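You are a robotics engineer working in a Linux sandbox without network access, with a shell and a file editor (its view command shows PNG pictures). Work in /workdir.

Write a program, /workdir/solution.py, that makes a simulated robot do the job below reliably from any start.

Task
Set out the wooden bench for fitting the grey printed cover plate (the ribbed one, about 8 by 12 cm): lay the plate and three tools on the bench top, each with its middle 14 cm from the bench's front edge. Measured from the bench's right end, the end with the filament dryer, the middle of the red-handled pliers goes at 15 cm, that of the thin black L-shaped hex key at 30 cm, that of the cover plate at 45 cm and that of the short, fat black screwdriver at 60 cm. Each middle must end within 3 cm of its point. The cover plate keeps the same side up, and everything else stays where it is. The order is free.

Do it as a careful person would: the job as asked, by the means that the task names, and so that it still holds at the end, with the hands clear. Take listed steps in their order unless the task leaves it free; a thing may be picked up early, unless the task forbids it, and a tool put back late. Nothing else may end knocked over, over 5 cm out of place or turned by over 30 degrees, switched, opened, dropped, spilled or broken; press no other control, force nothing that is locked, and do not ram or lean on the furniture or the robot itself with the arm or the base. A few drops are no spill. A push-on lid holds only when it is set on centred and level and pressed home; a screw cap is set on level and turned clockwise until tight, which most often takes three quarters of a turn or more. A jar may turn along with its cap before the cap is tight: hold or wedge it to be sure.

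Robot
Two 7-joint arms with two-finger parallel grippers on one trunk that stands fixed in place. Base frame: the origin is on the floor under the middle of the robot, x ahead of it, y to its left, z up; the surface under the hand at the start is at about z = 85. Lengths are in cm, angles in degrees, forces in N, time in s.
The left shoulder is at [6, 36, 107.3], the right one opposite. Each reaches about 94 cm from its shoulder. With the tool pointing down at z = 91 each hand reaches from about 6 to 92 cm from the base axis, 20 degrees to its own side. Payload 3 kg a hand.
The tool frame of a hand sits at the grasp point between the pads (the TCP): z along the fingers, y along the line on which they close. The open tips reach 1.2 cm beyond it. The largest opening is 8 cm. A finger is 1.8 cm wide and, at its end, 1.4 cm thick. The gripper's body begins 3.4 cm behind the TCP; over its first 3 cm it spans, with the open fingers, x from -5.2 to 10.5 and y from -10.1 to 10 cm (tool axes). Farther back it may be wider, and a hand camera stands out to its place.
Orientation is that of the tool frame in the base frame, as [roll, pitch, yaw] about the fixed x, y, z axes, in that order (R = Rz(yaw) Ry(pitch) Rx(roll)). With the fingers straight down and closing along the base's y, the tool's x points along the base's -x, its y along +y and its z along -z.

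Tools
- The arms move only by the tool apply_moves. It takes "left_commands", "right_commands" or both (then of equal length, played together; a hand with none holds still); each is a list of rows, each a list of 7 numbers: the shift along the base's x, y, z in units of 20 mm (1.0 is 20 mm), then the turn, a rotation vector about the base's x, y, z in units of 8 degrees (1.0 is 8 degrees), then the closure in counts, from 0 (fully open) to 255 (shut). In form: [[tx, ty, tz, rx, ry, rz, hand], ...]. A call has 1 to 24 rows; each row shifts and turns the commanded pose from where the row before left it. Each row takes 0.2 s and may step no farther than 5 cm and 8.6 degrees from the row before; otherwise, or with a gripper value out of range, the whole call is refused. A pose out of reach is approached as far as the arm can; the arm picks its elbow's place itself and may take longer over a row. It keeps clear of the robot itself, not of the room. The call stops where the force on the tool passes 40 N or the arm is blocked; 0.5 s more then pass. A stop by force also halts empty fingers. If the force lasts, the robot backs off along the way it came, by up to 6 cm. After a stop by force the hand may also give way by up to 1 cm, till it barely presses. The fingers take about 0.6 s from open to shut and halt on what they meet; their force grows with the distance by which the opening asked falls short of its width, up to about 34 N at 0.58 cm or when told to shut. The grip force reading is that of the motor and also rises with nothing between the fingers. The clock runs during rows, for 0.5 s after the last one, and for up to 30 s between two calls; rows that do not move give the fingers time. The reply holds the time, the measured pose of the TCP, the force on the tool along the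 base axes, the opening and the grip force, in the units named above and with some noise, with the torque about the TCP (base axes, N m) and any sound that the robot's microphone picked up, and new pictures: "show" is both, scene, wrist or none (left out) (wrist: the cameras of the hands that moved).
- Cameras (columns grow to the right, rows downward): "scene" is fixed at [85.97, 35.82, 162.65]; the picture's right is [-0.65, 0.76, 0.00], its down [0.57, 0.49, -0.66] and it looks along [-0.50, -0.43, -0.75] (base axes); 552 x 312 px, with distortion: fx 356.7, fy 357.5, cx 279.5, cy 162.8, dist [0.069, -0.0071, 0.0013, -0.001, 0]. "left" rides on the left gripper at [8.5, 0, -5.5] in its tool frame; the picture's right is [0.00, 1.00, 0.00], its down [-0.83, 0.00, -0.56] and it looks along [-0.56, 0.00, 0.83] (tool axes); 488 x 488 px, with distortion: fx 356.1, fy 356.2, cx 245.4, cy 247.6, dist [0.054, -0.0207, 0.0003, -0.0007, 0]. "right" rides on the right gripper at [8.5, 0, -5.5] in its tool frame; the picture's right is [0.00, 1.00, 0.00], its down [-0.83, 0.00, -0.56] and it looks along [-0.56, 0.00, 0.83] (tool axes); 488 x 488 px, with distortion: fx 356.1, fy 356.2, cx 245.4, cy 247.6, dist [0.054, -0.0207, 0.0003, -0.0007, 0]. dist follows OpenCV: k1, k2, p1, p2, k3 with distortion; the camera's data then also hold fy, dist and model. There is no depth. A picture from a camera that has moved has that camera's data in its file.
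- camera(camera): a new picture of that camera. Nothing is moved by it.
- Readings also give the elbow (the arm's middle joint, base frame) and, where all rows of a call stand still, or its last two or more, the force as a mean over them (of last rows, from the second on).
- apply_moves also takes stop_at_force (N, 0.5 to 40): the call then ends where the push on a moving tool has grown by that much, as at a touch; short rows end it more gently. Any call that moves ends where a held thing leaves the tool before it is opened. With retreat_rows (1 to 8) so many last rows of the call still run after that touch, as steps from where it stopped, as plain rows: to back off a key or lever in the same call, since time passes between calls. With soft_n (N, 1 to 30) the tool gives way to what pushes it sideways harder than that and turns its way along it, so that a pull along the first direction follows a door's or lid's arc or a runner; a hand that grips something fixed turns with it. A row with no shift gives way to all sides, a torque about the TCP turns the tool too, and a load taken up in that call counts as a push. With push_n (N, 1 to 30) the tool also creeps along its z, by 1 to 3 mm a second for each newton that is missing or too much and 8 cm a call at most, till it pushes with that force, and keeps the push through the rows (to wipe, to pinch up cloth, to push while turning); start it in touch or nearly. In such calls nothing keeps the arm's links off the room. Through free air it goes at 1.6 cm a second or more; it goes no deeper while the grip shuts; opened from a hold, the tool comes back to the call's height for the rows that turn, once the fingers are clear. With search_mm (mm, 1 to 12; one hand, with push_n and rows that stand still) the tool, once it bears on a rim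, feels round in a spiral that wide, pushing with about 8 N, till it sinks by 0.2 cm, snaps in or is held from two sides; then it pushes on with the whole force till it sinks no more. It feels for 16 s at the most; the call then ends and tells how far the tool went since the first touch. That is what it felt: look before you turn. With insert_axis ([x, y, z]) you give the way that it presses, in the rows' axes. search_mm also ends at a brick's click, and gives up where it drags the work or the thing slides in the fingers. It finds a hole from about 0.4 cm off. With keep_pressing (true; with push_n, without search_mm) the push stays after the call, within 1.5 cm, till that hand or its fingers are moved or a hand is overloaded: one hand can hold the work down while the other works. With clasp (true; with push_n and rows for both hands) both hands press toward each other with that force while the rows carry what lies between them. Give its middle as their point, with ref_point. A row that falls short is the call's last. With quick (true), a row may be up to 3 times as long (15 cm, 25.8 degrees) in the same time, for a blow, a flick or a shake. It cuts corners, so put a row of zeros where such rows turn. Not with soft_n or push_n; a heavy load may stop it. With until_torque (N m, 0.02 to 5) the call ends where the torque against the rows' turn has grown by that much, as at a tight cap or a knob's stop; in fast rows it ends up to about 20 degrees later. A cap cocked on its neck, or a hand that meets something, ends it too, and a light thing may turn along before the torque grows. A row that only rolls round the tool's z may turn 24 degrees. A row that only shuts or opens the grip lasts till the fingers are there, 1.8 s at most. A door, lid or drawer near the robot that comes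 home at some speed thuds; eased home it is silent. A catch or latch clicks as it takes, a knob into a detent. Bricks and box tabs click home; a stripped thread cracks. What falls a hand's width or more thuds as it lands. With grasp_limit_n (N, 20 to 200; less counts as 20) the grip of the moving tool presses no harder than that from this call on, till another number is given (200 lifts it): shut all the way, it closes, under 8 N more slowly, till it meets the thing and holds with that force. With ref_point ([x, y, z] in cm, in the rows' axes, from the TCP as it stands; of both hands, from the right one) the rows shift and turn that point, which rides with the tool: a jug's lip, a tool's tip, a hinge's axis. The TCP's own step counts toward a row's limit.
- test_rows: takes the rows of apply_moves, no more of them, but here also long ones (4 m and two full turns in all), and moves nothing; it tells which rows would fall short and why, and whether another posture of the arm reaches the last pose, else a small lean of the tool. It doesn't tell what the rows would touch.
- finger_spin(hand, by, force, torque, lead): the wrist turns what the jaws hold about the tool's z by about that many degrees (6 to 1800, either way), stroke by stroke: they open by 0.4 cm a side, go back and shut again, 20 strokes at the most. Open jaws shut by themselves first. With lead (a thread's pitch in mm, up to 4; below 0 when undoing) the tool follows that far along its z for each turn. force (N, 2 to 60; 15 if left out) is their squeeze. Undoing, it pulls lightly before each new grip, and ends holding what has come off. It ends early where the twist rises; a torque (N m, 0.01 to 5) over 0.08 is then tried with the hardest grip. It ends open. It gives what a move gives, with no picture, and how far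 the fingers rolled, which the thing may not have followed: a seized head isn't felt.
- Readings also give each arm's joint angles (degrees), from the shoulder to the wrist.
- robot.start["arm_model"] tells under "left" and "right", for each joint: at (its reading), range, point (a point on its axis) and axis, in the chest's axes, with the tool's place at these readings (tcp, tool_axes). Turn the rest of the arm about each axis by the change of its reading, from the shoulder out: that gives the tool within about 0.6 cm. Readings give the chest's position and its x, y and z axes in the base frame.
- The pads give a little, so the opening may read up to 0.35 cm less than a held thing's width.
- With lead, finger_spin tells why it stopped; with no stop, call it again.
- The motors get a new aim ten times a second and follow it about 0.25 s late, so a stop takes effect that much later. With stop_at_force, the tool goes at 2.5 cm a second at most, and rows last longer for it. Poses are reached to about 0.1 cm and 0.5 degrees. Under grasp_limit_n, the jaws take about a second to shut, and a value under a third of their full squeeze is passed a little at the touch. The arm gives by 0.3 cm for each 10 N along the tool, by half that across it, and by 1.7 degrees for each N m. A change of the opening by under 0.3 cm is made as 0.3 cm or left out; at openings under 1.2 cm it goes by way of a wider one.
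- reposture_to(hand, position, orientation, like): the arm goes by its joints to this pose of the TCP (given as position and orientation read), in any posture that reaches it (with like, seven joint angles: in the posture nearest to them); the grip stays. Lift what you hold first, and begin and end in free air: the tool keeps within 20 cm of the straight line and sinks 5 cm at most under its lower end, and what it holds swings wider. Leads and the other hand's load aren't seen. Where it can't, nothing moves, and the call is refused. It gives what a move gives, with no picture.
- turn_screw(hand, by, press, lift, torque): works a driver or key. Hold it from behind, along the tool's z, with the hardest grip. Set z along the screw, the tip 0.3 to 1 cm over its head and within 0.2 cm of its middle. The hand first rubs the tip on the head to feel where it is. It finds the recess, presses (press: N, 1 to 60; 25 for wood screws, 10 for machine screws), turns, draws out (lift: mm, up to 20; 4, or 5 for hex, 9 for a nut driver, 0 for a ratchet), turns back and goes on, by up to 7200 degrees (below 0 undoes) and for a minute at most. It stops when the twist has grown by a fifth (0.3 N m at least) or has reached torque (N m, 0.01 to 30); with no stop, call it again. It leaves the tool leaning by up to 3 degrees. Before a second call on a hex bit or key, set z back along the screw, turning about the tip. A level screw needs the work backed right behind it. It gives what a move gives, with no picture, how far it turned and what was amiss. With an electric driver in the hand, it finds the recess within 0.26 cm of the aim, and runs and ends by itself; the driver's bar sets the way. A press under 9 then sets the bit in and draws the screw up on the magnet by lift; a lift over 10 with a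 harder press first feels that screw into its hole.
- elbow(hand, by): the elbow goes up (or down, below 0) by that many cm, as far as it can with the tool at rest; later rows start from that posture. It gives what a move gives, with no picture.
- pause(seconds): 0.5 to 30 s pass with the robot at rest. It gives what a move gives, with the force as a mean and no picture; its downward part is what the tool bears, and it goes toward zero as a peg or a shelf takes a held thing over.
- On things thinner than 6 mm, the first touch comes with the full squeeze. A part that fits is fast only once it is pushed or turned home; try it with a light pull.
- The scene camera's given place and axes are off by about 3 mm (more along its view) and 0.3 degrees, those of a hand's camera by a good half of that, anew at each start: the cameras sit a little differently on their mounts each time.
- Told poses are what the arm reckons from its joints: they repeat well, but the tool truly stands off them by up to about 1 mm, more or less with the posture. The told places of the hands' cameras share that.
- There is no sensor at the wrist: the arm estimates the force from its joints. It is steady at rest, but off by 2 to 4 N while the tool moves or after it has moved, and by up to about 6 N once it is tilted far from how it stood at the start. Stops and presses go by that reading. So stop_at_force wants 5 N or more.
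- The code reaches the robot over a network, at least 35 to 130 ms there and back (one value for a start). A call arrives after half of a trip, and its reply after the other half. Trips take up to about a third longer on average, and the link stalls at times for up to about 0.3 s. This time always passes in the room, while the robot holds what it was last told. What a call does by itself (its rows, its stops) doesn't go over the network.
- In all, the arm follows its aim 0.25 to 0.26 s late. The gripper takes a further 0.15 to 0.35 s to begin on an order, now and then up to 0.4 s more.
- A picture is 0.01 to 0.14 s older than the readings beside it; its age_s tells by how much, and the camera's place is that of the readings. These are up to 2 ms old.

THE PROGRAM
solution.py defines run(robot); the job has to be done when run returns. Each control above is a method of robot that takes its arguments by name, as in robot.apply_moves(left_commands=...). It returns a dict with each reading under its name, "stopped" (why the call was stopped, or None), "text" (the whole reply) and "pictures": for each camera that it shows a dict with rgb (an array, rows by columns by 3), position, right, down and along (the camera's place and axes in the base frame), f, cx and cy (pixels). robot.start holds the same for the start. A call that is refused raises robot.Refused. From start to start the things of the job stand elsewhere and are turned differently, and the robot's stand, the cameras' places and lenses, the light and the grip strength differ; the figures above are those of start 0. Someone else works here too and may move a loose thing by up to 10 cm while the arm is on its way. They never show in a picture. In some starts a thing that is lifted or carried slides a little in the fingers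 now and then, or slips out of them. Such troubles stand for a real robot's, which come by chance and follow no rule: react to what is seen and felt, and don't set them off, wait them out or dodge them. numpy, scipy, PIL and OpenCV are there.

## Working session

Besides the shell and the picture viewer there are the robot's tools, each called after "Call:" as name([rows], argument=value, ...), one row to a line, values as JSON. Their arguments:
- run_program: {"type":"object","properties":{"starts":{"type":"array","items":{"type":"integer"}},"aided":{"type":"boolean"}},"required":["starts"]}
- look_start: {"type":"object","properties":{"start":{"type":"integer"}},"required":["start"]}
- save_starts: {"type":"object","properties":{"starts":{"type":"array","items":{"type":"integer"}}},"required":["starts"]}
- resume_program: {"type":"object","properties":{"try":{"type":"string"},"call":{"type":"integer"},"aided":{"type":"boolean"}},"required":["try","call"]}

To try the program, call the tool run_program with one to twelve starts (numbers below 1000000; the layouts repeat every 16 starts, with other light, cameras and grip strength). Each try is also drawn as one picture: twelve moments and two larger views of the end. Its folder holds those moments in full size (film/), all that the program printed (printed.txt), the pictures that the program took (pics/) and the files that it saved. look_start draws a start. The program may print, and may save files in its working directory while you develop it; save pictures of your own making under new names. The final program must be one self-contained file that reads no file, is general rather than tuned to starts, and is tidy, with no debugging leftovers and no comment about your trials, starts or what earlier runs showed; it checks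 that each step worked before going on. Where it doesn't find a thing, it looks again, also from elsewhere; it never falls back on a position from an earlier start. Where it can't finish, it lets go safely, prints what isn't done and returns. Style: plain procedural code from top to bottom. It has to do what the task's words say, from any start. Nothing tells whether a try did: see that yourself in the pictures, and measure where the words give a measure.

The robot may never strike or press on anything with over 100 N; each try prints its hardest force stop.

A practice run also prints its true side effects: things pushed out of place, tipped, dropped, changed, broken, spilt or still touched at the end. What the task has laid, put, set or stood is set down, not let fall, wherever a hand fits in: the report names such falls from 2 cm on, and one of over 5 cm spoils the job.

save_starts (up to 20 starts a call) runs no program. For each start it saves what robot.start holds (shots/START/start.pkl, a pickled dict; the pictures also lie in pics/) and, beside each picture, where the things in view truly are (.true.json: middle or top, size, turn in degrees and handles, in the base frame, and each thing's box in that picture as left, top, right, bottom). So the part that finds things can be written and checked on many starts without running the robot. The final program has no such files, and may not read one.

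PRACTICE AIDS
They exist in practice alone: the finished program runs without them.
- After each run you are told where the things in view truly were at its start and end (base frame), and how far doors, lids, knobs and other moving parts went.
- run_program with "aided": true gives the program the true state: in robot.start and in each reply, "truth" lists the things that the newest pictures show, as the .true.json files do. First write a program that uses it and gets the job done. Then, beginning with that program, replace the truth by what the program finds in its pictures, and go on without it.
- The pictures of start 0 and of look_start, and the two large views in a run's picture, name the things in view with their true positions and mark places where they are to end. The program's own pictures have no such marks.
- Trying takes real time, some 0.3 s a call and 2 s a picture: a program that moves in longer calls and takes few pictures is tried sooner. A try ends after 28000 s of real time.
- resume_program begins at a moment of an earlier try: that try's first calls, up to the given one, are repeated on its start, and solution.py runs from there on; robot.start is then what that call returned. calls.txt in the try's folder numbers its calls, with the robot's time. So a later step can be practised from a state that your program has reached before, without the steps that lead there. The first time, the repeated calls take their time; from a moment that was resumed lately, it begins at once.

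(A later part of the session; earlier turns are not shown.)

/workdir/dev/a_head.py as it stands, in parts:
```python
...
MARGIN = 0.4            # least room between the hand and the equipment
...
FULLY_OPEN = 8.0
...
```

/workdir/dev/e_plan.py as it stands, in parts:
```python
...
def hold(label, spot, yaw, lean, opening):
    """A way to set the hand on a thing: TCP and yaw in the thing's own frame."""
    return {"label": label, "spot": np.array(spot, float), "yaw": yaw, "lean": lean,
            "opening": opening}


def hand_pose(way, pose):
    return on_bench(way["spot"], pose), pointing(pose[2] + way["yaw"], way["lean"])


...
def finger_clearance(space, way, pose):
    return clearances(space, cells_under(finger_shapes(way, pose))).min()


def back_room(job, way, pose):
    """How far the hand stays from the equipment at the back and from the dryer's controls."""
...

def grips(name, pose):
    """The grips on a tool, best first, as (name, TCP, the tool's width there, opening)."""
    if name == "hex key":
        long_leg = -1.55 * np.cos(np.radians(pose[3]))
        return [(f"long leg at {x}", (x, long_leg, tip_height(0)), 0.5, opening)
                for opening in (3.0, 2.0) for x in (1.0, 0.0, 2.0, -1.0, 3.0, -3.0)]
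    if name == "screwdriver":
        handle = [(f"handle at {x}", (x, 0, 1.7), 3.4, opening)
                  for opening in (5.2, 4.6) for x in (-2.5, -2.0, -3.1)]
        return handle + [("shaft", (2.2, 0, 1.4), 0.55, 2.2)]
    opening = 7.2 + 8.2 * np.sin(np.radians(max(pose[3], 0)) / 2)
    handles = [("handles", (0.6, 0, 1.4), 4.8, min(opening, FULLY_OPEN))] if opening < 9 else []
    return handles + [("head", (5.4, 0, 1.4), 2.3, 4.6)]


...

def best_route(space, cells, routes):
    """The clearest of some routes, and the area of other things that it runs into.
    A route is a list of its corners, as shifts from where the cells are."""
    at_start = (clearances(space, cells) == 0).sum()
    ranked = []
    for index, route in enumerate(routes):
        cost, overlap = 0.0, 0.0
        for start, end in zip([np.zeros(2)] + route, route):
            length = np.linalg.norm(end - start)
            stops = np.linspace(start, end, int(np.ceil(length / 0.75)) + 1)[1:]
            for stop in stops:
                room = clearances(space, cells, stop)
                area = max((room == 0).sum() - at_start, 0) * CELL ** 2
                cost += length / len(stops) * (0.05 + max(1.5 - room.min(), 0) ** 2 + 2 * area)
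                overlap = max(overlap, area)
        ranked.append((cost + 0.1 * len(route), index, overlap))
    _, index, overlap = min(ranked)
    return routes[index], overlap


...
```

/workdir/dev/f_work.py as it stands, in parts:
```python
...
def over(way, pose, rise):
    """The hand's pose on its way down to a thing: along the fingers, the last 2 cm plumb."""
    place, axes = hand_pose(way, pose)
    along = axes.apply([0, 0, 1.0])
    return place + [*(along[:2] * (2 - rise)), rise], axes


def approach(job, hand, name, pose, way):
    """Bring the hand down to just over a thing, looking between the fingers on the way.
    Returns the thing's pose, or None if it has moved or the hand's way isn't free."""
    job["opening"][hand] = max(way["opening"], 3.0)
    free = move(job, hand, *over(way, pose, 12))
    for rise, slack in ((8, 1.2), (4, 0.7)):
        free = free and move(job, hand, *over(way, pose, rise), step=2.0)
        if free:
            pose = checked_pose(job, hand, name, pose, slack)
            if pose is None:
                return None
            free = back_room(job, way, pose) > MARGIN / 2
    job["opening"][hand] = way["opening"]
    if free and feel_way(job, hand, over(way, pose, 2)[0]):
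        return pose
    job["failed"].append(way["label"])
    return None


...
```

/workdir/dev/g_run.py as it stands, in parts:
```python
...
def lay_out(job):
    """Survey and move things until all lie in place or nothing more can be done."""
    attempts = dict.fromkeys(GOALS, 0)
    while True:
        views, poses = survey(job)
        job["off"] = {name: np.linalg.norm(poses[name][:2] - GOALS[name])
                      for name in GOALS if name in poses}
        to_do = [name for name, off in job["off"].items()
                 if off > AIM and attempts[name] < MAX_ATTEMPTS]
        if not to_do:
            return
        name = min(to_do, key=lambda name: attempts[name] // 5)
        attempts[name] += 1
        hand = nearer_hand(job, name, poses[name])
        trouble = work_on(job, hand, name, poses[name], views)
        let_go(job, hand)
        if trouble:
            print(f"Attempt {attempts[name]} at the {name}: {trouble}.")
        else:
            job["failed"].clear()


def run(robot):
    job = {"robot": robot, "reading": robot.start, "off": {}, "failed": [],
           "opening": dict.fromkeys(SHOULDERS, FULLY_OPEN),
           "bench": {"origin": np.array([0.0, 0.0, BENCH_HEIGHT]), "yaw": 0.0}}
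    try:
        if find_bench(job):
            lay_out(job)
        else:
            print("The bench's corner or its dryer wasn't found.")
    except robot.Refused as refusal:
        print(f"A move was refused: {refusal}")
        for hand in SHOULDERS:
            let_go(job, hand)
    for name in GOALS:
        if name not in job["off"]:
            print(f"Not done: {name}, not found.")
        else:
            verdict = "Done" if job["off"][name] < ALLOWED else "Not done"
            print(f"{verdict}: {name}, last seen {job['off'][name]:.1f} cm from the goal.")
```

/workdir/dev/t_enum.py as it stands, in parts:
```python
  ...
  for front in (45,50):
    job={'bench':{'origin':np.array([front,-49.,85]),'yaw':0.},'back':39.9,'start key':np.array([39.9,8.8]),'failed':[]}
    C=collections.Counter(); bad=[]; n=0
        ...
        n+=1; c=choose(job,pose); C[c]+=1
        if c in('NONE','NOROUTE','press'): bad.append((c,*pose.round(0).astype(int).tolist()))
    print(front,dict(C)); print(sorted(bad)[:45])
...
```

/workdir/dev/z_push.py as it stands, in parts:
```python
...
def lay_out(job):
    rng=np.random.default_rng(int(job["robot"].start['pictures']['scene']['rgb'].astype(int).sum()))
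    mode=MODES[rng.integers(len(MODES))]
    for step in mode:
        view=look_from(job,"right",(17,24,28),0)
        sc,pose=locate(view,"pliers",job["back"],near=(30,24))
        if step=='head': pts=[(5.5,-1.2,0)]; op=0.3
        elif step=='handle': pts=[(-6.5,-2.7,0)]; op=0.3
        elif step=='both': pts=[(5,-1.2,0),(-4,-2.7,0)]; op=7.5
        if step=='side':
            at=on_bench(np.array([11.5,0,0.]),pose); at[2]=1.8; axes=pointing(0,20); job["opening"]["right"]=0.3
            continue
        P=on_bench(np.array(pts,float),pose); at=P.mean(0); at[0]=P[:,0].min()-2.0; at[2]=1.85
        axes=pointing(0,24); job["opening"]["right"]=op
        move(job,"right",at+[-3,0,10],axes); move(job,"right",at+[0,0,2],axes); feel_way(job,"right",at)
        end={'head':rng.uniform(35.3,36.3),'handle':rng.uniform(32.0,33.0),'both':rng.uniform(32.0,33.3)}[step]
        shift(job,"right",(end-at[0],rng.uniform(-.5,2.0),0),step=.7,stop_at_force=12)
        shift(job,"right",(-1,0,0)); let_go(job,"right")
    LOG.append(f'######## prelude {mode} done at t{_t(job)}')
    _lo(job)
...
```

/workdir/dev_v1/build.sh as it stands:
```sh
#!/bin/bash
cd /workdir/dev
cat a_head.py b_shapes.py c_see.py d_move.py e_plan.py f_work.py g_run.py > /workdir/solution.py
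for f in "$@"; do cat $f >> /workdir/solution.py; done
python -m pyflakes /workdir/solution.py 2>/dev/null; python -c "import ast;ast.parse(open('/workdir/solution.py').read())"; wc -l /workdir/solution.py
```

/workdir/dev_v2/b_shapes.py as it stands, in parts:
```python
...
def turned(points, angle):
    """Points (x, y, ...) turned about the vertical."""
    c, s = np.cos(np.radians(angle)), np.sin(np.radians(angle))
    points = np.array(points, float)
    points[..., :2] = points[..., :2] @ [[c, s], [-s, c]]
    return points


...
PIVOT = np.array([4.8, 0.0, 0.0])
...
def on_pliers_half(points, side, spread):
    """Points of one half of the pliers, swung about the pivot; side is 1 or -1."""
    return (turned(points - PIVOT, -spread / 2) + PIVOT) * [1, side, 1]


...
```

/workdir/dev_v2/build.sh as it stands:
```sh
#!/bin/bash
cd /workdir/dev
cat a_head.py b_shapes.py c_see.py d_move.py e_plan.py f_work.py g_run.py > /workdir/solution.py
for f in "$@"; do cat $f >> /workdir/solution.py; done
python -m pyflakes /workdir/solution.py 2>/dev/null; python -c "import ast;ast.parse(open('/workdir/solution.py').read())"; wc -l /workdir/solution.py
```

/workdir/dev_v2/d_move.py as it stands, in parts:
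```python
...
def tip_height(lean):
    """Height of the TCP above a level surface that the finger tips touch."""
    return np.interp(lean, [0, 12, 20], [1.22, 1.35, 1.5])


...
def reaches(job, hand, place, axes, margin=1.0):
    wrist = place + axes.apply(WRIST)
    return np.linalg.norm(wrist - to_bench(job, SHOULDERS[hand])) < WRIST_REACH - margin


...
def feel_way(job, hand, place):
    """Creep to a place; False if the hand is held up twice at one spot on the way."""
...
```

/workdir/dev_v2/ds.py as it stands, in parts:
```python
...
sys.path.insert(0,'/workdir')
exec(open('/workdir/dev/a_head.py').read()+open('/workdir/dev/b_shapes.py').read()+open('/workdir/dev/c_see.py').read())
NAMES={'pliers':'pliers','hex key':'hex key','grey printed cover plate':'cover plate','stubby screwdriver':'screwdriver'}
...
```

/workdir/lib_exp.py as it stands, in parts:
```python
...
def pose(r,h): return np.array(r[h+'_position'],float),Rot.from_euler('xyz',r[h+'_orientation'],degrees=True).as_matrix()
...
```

View /workdir/viz/o.png

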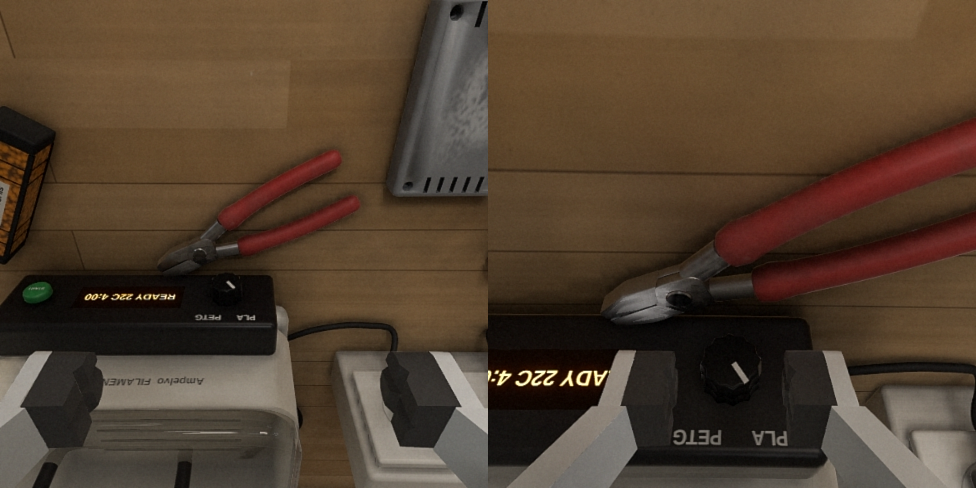

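```bash
cd /workdir/dev; python - <<'E'
def sub(f,a,b,n=1):
    p='/workdir/dev/'+f; s=open(p).read(); assert s.count(a)==n,(f,a,s.count(a)); open(p,'w').write(s.replace(a,b))
s=open('e_plan.py').read()
i,j=s.index('def grips'),s.index('def best_route')
s=s[:i]+'''def tries(job, way, pose):
    """How often a way was tried on the thing and left it about where it lies."""
    return sum(label == way["label"] and np.linalg.norm(place - pose[:2]) < 1.5
               for label, place in job["tried"])


def grips(name, pose):
    """The grips on a tool, best first, as (name, TCP, the tool's width there, opening)."""
    if name == "hex key":
        long_leg = -1.55 * np.cos(np.radians(pose[3]))
        return [(f"long leg at {x}", (x, long_leg, tip_height(0)), 0.5, opening)
                for opening in (3.0, 2.0) for x in (1.0, 0.0, 2.0, -1.0, 3.0, -3.0)]
    if name == "screwdriver":
        handle = [(f"handle at {x}", (x, 0, 1.7), 3.4, opening)
                  for opening in (5.2, 4.6) for x in (-2.5, -2.0, -3.1)]
        return handle + [("shaft", (2.2, 0, 1.4), 0.55, 2.2)]
    handles = []
    for x, width in ((0.6, 4.8), (-2.5, 5.2)):
        opening = width + 2.4 + 2 * (PIVOT[0] - x) * np.sin(np.radians(max(pose[3], 0)) / 2)
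        if opening < FULLY_OPEN + 1:
            handles.append((f"handles at {x}", (x, 0, 1.4), width, min(opening, FULLY_OPEN)))
    return handles + [("head", (5.4, 0, 1.4), 2.3, 4.6)]


def best_grip(job, hand, name, pose, space):
    """The grip on a tool that leaves the fingers room and has failed least, or None."""
    easy_yaw = 25 if hand == "right" else -25
    yaw = (pose[2] - easy_yaw + 90) % 180 - 90 + easy_yaw - pose[2]
    best, best_way = -np.inf, None
    for rank, (label, spot, width, opening) in enumerate(grips(name, pose)):
        way = dict(hold(label, spot, yaw, 0, opening), width=width)
        room = min(finger_clearance(space, way, pose), 0.7)
        score = room - 0.03 * rank - tries(job, way, pose)
        if (score > best and back_room(job, way, pose) > MARGIN
                and reaches(job, hand, *hand_pose(way, pose), margin=0.3)):
            best, best_way = score, way
    return best_way


def hooks(pose):
    """The ways to set the fingers behind the pliers, best first: wide apart and in line with
    them, closer together and square to the bench, or shut behind the rear handle."""
    side = 1 if np.sin(np.radians(pose[2])) < 0 else -1
    head = np.array([4.7, side * 1.25, 0])
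    handle = np.array([(-1.5, 2.55, 0), (-4.6, 2.7, 0), (-6.6, 2.7, 0), (-8.6, 2.6, 0)])
    near, middle, far, end = on_pliers_half(handle, side, max(pose[3], 0))
    in_line = np.degrees(np.arctan2(head[1] - middle[1], head[0] - middle[0])) + side * 90
    for label, first, second, yaw in (
            ("wide hook", head, middle, in_line), ("square hook", head, near, -pose[2]),
            ("handle hook", middle, far, -pose[2]), ("end hook", far, end, -pose[2])):
        stagger, span, _ = np.abs(turned(first - second, -yaw))
        for lean, distance in ((20, 1.15), (28, 0.95)):
            offset = turned([distance + 0.65 * stagger, 0, tip_height(lean) + 0.3], yaw)
            if stagger < 1.2 * span:
                yield hold(label, (first + second) / 2 + offset, yaw, lean,
                           np.clip(span - 1.4, 0.3, FULLY_OPEN))


def best_hook(job, hand, pose, space):
    """The first untried hook that there is room for, or None; it leans far only if it must."""
    for way in hooks(pose):
        if (back_room(job, way, pose) > (MARGIN if way["lean"] > 20 else 1.4)
                and not tries(job, way, pose) and finger_clearance(space, way, pose) > 0
                and reaches(job, hand, *hand_pose(way, pose))):
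            return way
    return None


def best_press(job, hand, name, pose):
    """A way to set the finger tips on the plate or on the pliers' pivot, or None: of those
    that have failed least, the most upright and central one that there is room for."""
    if name == "pliers":
        top, opening, choices = (4.6, 0, 1.1), 0.3, ((15, 0), (22, 0), (28, 0))
    else:
        top, opening, choices = (0, 0, 2.0), 3.8, ((15, 0), (22, 0), (22, 1.5), (28, 2), (28, 3.5))
    ways = []
    for lean, forward in choices:
        spot = top + turned([-forward, 0, tip_height(lean)], -pose[2])
        way = hold(f"press at {lean}, {forward}", spot, -pose[2], lean, opening)
        if back_room(job, way, pose) > MARGIN and reaches(job, hand, *hand_pose(way, pose)):
            ways.append(way)
    return min(ways, key=lambda way: tries(job, way, pose), default=None)


'''+s[j:]
open('e_plan.py','w').write(s)
sub('f_work.py','''        job["failed"].append(way["label"])
''','',4)
sub('f_work.py','''    if free and feel_way(job, hand, over(way, pose, 2)[0]):
        return pose
    job["failed"].append(way["label"])
    return None
''','''    return pose if free and feel_way(job, hand, over(way, pose, 2)[0]) else None
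''')
sub('f_work.py','''    job["opening"][hand] = max(way["opening"], 3.0)
''','''    job["tried"].append((way["label"], pose[:2]))
    job["opening"][hand] = max(way["opening"], 3.0)
''')
sub('g_run.py','''        else:
            job["failed"].clear()
''','')
sub('g_run.py','"failed": []','"tried": []')
sub('t_enum.py',"'failed':[]","'tried':[]")
sub('t_enum.py',",'press'): bad","): bad")
E
grep -n failed *_*.py | grep -v '^t_\|^z_'; python t_enum.py | cut -c1-400 | head -8; bash build.sh z_debug.py
```

```text
e_plan.py:77:    """The grip on a tool that leaves the fingers room and has failed least, or None."""
e_plan.py:122:    that have failed least, the most upright and central one that there is room for."""
45 {'wide hook': 120, 'head': 62, 'handles': 230, 'handle hook': 29, 'end hook': 10, 'square hook': 15, 'NONE': 2, 'press': 32}
[('NONE', 36, 29, -74, 25), ('NONE', 37, 27, -89, 0)]
50 {'handles': 212, 'wide hook': 113, 'press': 30, 'head': 65, 'handle hook': 44, 'square hook': 20, 'end hook': 12, 'NONE': 4}
[('NONE', 36, 27, -81, 10), ('NONE', 37, 27, -91, 0), ('NONE', 37, 27, -86, 0), ('NONE', 37, 27, -84, 0)]
30 39.35 [['wide', 'wide', 'wide', 'wide'], ['wide', 'wide', 'wide', 'wide'], ['wide', 'wide', 'wide', 'wide'], ['wide', 'wide', 'wide', 'wide']]
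30 39.9 [['wide', 'wide', 'wide', 'wide'], ['wide', 'wide', 'wide', 'wide'], ['wide', 'wide', 'wide', 'wide'], ['wide', 'wide', 'wide', 'wide']]
30 40.3 [['wide', 'wide', 'wide', 'hand'], ['wide', 'wide', 'wide', 'wide'], ['wide', 'wide', 'wide', 'wide'], ['wide', 'wide', 'wide', 'wide']]
45 39.35 [['wide', 'wide', 'wide', 'wide'], ['wide', 'wide', 'wide', 'wide'], ['wide', 'wide', 'wide', 'wide'], ['wide', 'wide', 'wide', 'wide']]
924 /workdir/solution.py
```

Call:
resume_program(try="026_start2", call=15, aided=true)

```text
start 2: the program ran to its end; ended at 236 s after 127 calls; force stops 0; side effects: none; picture: runs/027_start2/film.png
truly, at the start (base frame, cm): pliers middle [76.8, -20.2, 85.8], turned -82.0 degrees; finishing bench top top [73.0, 46.0, 85.0], turned -90.0 degrees; grey printed cover plate middle [71.3, -3.8, 86.0], turned 0.0 degrees; stubby screwdriver middle [69.1, 10.9, 86.6], turned -90.0 degrees; hex key middle [53.1, 28.0, 85.2], turned 0.0 degrees; orange desiccant cartridge middle [77.0, -36.0, 86.5], turned -30.0 degrees; dryer dial middle [84.4, -20.0, 88.7], turned to -35.0 degrees (shut -35.0, open 35.0); dryer start key middle [84.6, -35.0, 88.8], slid to -0.0 (shut 0.0, open 0.3); brass insert of the green block middle [76.5, 25.0, 86.6], slid to 0.0 (shut 0.0, open 0.6); green printed block middle [76.5, 25.0, 85.7], turned -90.0 degrees; brass insert of the grey block middle [77.5, 17.0, 86.6], slid to 0.0 (shut 0.0, open 0.6); grey printed block middle [77.5, 17.0, 85.7], turned -90.0 degrees; brass insert of the white block middle [77.0, 33.0, 86.6], slid to 0.0 (shut 0.0, open 0.6); white printed block middle [77.0, 33.0, 85.7], turned -90.0 degrees; sanding block middle [79.0, 6.0, 86.5], turned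 -5.0 degrees; dryer lid middle [100.6, -27.1, 98.2], turned to -0.0 degrees (shut 0.0, open 100.0)
truly, at the end (base frame, cm): pliers middle [58.7, -30.0, 85.8], turned -19.0 degrees; finishing bench top top [73.0, 46.0, 85.0], turned -90.0 degrees; grey printed cover plate middle [58.9, 0.9, 86.0], turned 0.0 degrees; stubby screwdriver middle [58.9, 15.7, 86.6], turned -90.0 degrees; hex key middle [59.0, -14.4, 85.2], turned 9.0 degrees; brass insert of the green block middle [76.5, 25.0, 86.6], slid to 0.0 (shut 0.0, open 0.6); heater lead middle [96.9, 19.5, 106.5]; green printed block middle [76.5, 25.0, 85.7], turned -90.0 degrees; insert press handle middle [97.2, 27.4, 104.9], slid to -0.0 (shut 0.0, open 6.0); brass insert of the grey block middle [77.5, 17.0, 86.6], slid to 0.0 (shut 0.0, open 0.6); brass insert of the white block middle [77.0, 33.0, 86.6], slid to 0.0 (shut 0.0, open 0.6); dryer dial middle [84.4, -20.1, 88.7], turned to -35.0 degrees (shut -35.0, open 35.0); grey printed block middle [77.5, 17.0, 85.7], turned -90.0 degrees; white printed block middle [77.0, 33.0, 85.7], turned -90.0 degrees; orange desiccant cartridge middle [77.0, -36.0, 86.5], turned -30.0 degrees; dryer start key middle [84.6, -35.1, 88.8], slid to -0.0 (shut 0.0, open 0.3)
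truly, parts that move: dryer dial turns from -35 (shut) to 35 (open) degrees: -35 at the start, -35 to -35 on the way, -35 at the end; dryer start key slides from 0 (shut) to 3 (open) mm: -0 at the start, -0 to -0 on the way, -0 at the end; brass insert of the green block slides from 0 (shut) to 6 (open) mm: 0 at the start, 0 to 0 on the way, 0 at the end; brass insert of the grey block slides from 0 (shut) to 6 (open) mm: 0 at the start, 0 to 0 on the way, 0 at the end; brass insert of the white block slides from 0 (shut) to 6 (open) mm: 0 at the start, 0 to 0 on the way, 0 at the end; dryer lid turns from 0 (shut) to 100 (open) degrees: -0 at the start, -0 to -0 on the way, -0 at the end; insert press handle slides from 0 (shut) to 60 (open) mm: -0 at the start, -0 to -0 on the way, -0 at the end; insert press switch turns from -35 (shut) to 35 (open) degrees: -35 at the start, -35 to -35 on the way, -35 at the end
No longer in the same place: hex key.
Attempt 1 at the hex key: the approach was broken off.
Done: pliers, last seen 0.3 cm from the goal.
Done: hex key, last seen 0.3 cm from the goal.
Done: screwdriver, last seen 0.1 cm from the goal.
Done: cover plate, last seen 0.1 cm from the goal.
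```

```bash
cd /workdir; grep -v truth runs/027_start2/log.txt | grep -v h45 | head -50 | cut -c1-170
```

```text
  [find_bench] {'origin': array([ 44.875, -44.295,  85.   ]), 'yaw': np.float64(-1.7763568394002505e-13)} back 40.25
  [survey] t30.7 n2 {'hex key': [8.29, 72.32, -0.6, 0.0], 'screwdriver': [24.32, 55.12, 268.02, 0.0], 'cover plate': [26.32, 40.45, 0.57, 0.0], 'pliers': [35.68, 25.83, 3
  [match] #5 h26 pliers [35.64, 25.75, 299.77, 0.21] fit 0.91 shown 1.00
  [best_grip] right pliers None 
  [best_hook] right handle hook spot [-4.8, 4.1, 1.8] yaw -300 lean 28 open 0.3 clear 4.10 room 2.8
  [match] #6 h11 pliers [35.52, 25.78, 300.29, 0.13] fit 0.90 shown 0.94
  [match] #7 h7 pliers [35.43, 25.82, 299.58, 0.3] fit 0.91 shown 0.68
  [shift] t46.4 right by [0.94, 0.06, -2.01] -> [36.69, 32.07, 3.73] gap 0.41 F [-2.2, -0.7, 1.2] 
  [shift] t48.4 right by [-0.06, -0.07, -1.93] -> [36.66, 32.01, 2.05] gap 0.41 F [1.8, 0.6, 0.1] stopped in row 5 (right hand): the force on the tool changed by as much 
  [best_route] [[-11.27, 0.0]] overlap 0.00
  [shift] t53.6 right by [-11.27, 0.0, 0.0] -> [25.32, 32.02, 2.07] gap 0.41 F [0.9, 0.4, 1.6] 
  [shift] t54.4 right by [0.5, 0.0, 0.0] -> [25.81, 32.04, 2.09] gap 0.41 F [-2.8, -0.4, -2.0] 
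  [work_on] ==== right pliers: None
  [survey] t65.0 n2 {'pliers': [32.01, 24.93, 341.54, 0.08], 'cover plate': [26.26, 40.34, 0.42, 0.0], 'hex key': [8.3, 72.31, 0.34, 0.0], 'screwdriver': [24.3, 55.16, 26
  [match] #10 h26 pliers [31.92, 24.98, 341.78, 0.19] fit 0.94 shown 1.00
  [best_grip] right pliers handles at 0.6 spot [0.6, 0.0, 1.4] yaw -360 lean 0 open 7.2 clear 6.59 room 0.8
  [best_hook] right None 
  [best_route] [[-17.92, -9.98]] overlap 0.00
  [match] #11 h15 pliers [32.0, 24.98, 341.68, 0.39] fit 0.94 shown 0.90
  [match] #12 h11 pliers [32.09, 24.94, 341.53, 0.5] fit 0.93 shown 0.90
  [shift] t79.5 right by [-0.0, 0.04, -2.04] -> [32.45, 24.8, 3.31] gap 7.21 F [-0.7, 0.9, 1.1] 
  [shift] t81.1 right by [0.04, -0.0, -1.91] -> [32.46, 24.82, 1.42] gap 7.21 F [-0.9, -2.0, -0.5] 
  [shift] t83.2 right by [0, 0, 0] -> [32.46, 24.83, 1.45] gap 4.79 F [-1.0, -1.8, -0.1] 
  [best_route] [[-17.92, -9.98]] overlap 0.00
  [shift] t84.3 right by [0.0, 0.0, 1.5] -> [32.56, 24.86, 2.78] gap 4.79 F [0.5, -0.9, -6.5] 
  [shift] t87.1 right by [-17.92, -9.98, 0.0] -> [14.61, 14.77, 2.96] gap 4.79 F [0.0, -0.1, -2.5] 
  [work_on] ==== right pliers: None
  [shift] t88.5 right by [0.0, 0.0, -1.54] -> [14.65, 14.79, 1.44] gap 4.79 F [0.5, -0.7, -0.8] 
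  [shift] t89.8 right by [0, 0, 0] -> [14.65, 14.79, 1.45] gap 6.39 F [0.7, -0.6, 0.8] 
  [survey] t99.1 n2 {'pliers': [14.04, 14.67, 340.55, 0.27], 'cover plate': [26.31, 40.36, -0.01, 0.0], 'hex key': [8.34, 72.29, 0.1, 0.0], 'screwdriver': [24.33, 55.13, 
  [match] #15 h26 hex key [8.24, 72.32, 0.36, 0.0] fit 0.96 shown 1.00
  [best_grip] left hex key long leg at 1.0 spot [1.0, -1.55, 1.22] yaw -0 lean 0 open 3.0 clear 10.00 room 25.8
  [best_route] [[5.76, -42.32]] overlap 0.00
  [match] #16 h15 hex key [8.22, 72.29, 0.09, 0.0] fit 0.96 shown 1.00
  [match] #17 h11 hex key [21.39, 77.62, 40.09, 0.0] fit 0.00 shown 0.00
  [work_on] ==== left hex key: the approach was broken off
  [survey] t122.9 n2 {'hex key': [9.31, 63.96, 9.22, 0.0], 'screwdriver': [24.33, 55.06, 268.46, 0.0], 'cover plate': [26.27, 40.35, -0.15, 0.0], 'pliers': [14.0, 14.71, 
  [match] #20 h26 hex key [9.32, 63.99, 9.27, 0.0] fit 0.96 shown 1.00
  [best_grip] left hex key long leg at 1.0 spot [1.0, -1.55, 1.22] yaw 0 lean 0 open 3.0 clear 10.25 room 24.3
  [best_route] [[4.68, -33.99]] overlap 0.00
  [match] #21 h15 hex key [9.21, 63.99, 8.76, 0.0] fit 0.97 shown 1.00
  [match] #22 h11 hex key [9.24, 63.96, 9.29, 0.0] fit 0.97 shown 0.75
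  [shift] t136.1 left by [-0.02, 0.04, -2.0] -> [10.41, 62.65, 3.31] gap 3.06 F [0.6, -0.4, 2.0] 
  [shift] t137.5 left by [0.02, -0.05, -1.49] -> [10.48, 62.61, 1.77] gap 3.06 F [-1.7, -0.9, 0.5] 
  [shift] t140.2 left by [-0.05, -0.01, -1.35] -> [10.45, 62.59, 1.22] gap 3.06 F [-1.7, -0.4, -0.2] stopped in row 10 (left hand): the force on the tool changed by as mu
  [shift] t141.0 left by [0.0, 0.0, 0.05] -> [10.45, 62.59, 1.22] gap 3.06 F [-1.8, -0.4, 0.0] 
  [shift] t142.2 left by [0, 0, 0] -> [10.44, 62.58, 1.24] gap 0.48 F [-0.7, -1.0, 0.1] 
  [best_route] [[4.79, -33.99]] overlap 0.00
  [shift] t143.3 left by [0.0, 0.0, 1.5] -> [10.45, 62.6, 2.74] gap 0.48 F [-1.3, -0.8, -0.9] 
  [shift] t147.5 left by [4.79, -33.99, 0.0] -> [15.32, 28.65, 2.79] gap 0.48 F [-1.2, -0.2, 1.2] 
```

```bash
cd /workdir; grep -hE 'h2. pliers|best_grip.*pliers|work_on.*pliers' runs/0[12]*/log.txt | grep -A2 -E 'h2. pliers .*, (1[0-9]|2[0-9]|3[0-9])\.[0-9]+\] fit' | cut -c1-120 | head -40; sed -i "s/^MODES=.*/MODES=[['head'],['head'],['handle'],['both'],['both','handle'],['both','head']]/; s/'handle':rng.uniform(32.0,33.0)/'handle':rng.uniform(32.5,34.0)/; s/'head':rng.uniform(35.3,36.3)/'head':rng.uniform(34.5,36.0)/" dev/z_push.py; bash dev/build.sh z_debug.py z_push.py
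```

```text
  [match] #10 h26 pliers [27.6, 24.52, 267.07, 25.41] fit 0.94 shown 1.00
  [best_grip] right pliers spot [5.4, 0.0, 1.4] yaw -180 lean 0 open 4.6 clear 6.45 room 2.5
  [work_on] ==== right pliers: None
--
  [match] #20 h26 pliers [14.36, 23.99, 247.99, 25.66] fit 0.95 shown 1.00
  [best_grip] right pliers spot [5.4, 0.0, 1.4] yaw -180 lean 0 open 4.6 clear 8.75 room 17.4
  [work_on] ==== right pliers: None
--
  [match] #10 h26 pliers [27.93, 23.58, 272.05, 25.34] fit 0.95 shown 1.00
  [best_grip] right pliers spot [0.6, 0.0, 1.4] yaw -180 lean 0 open 8.0 clear 7.10 room 2.1
  [work_on] ==== right pliers: None
  [match] #16 h26 pliers [24.72, 23.5, 268.44, 24.22] fit 0.95 shown 1.00
  [best_grip] right pliers spot [0.6, 0.0, 1.4] yaw -180 lean 0 open 8.0 clear 9.95 room 5.4
  [work_on] ==== right pliers: None
--
  [match] #10 h26 pliers [26.63, 22.81, 308.75, 25.04] fit 0.97 shown 1.00
  [best_grip] right pliers spot [0.6, 0.0, 1.4] yaw -360 lean 0 open 8.0 clear 7.74 room 3.9
  [work_on] ==== right pliers: held up on the way
--
  [match] #10 h26 pliers [23.88, 26.16, 267.35, 25.31] fit 0.95 shown 1.00
  [best_grip] right pliers spot [0.6, 0.0, 1.4] yaw -180 lean 0 open 8.0 clear 10.44 room 6.0
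  [work_on] ==== right pliers: None
--
  [match] #5 h26 pliers [31.94, 22.8, 256.71, 17.48] fit 0.93 shown 1.00
  [best_grip] right pliers None 
  [work_on] ==== right pliers: the approach was broken off
  [match] #10 h26 pliers [31.91, 22.79, 256.44, 17.55] fit 0.96 shown 1.00
  [best_grip] right pliers None 
  [work_on] ==== right pliers: the approach was broken off
  [match] #15 h26 pliers [31.93, 22.79, 256.72, 17.69] fit 0.96 shown 1.00
  [best_grip] right pliers None 
  [work_on] ==== right pliers: the approach was broken off
  [match] #20 h26 pliers [31.93, 22.75, 256.48, 17.41] fit 0.96 shown 1.00
  [best_grip] right pliers None 
  [work_on] ==== right pliers: the approach was broken off
  [match] #25 h26 pliers [31.94, 22.78, 256.78, 17.63] fit 0.95 shown 1.00
  [best_grip] right pliers None 
  [work_on] ==== right pliers: the approach was broken off
  [match] #51 h26 pliers [31.92, 22.75, 256.74, 17.52] fit 0.95 shown 1.00
  [best_grip] right pliers None 
947 /workdir/solution.py
```

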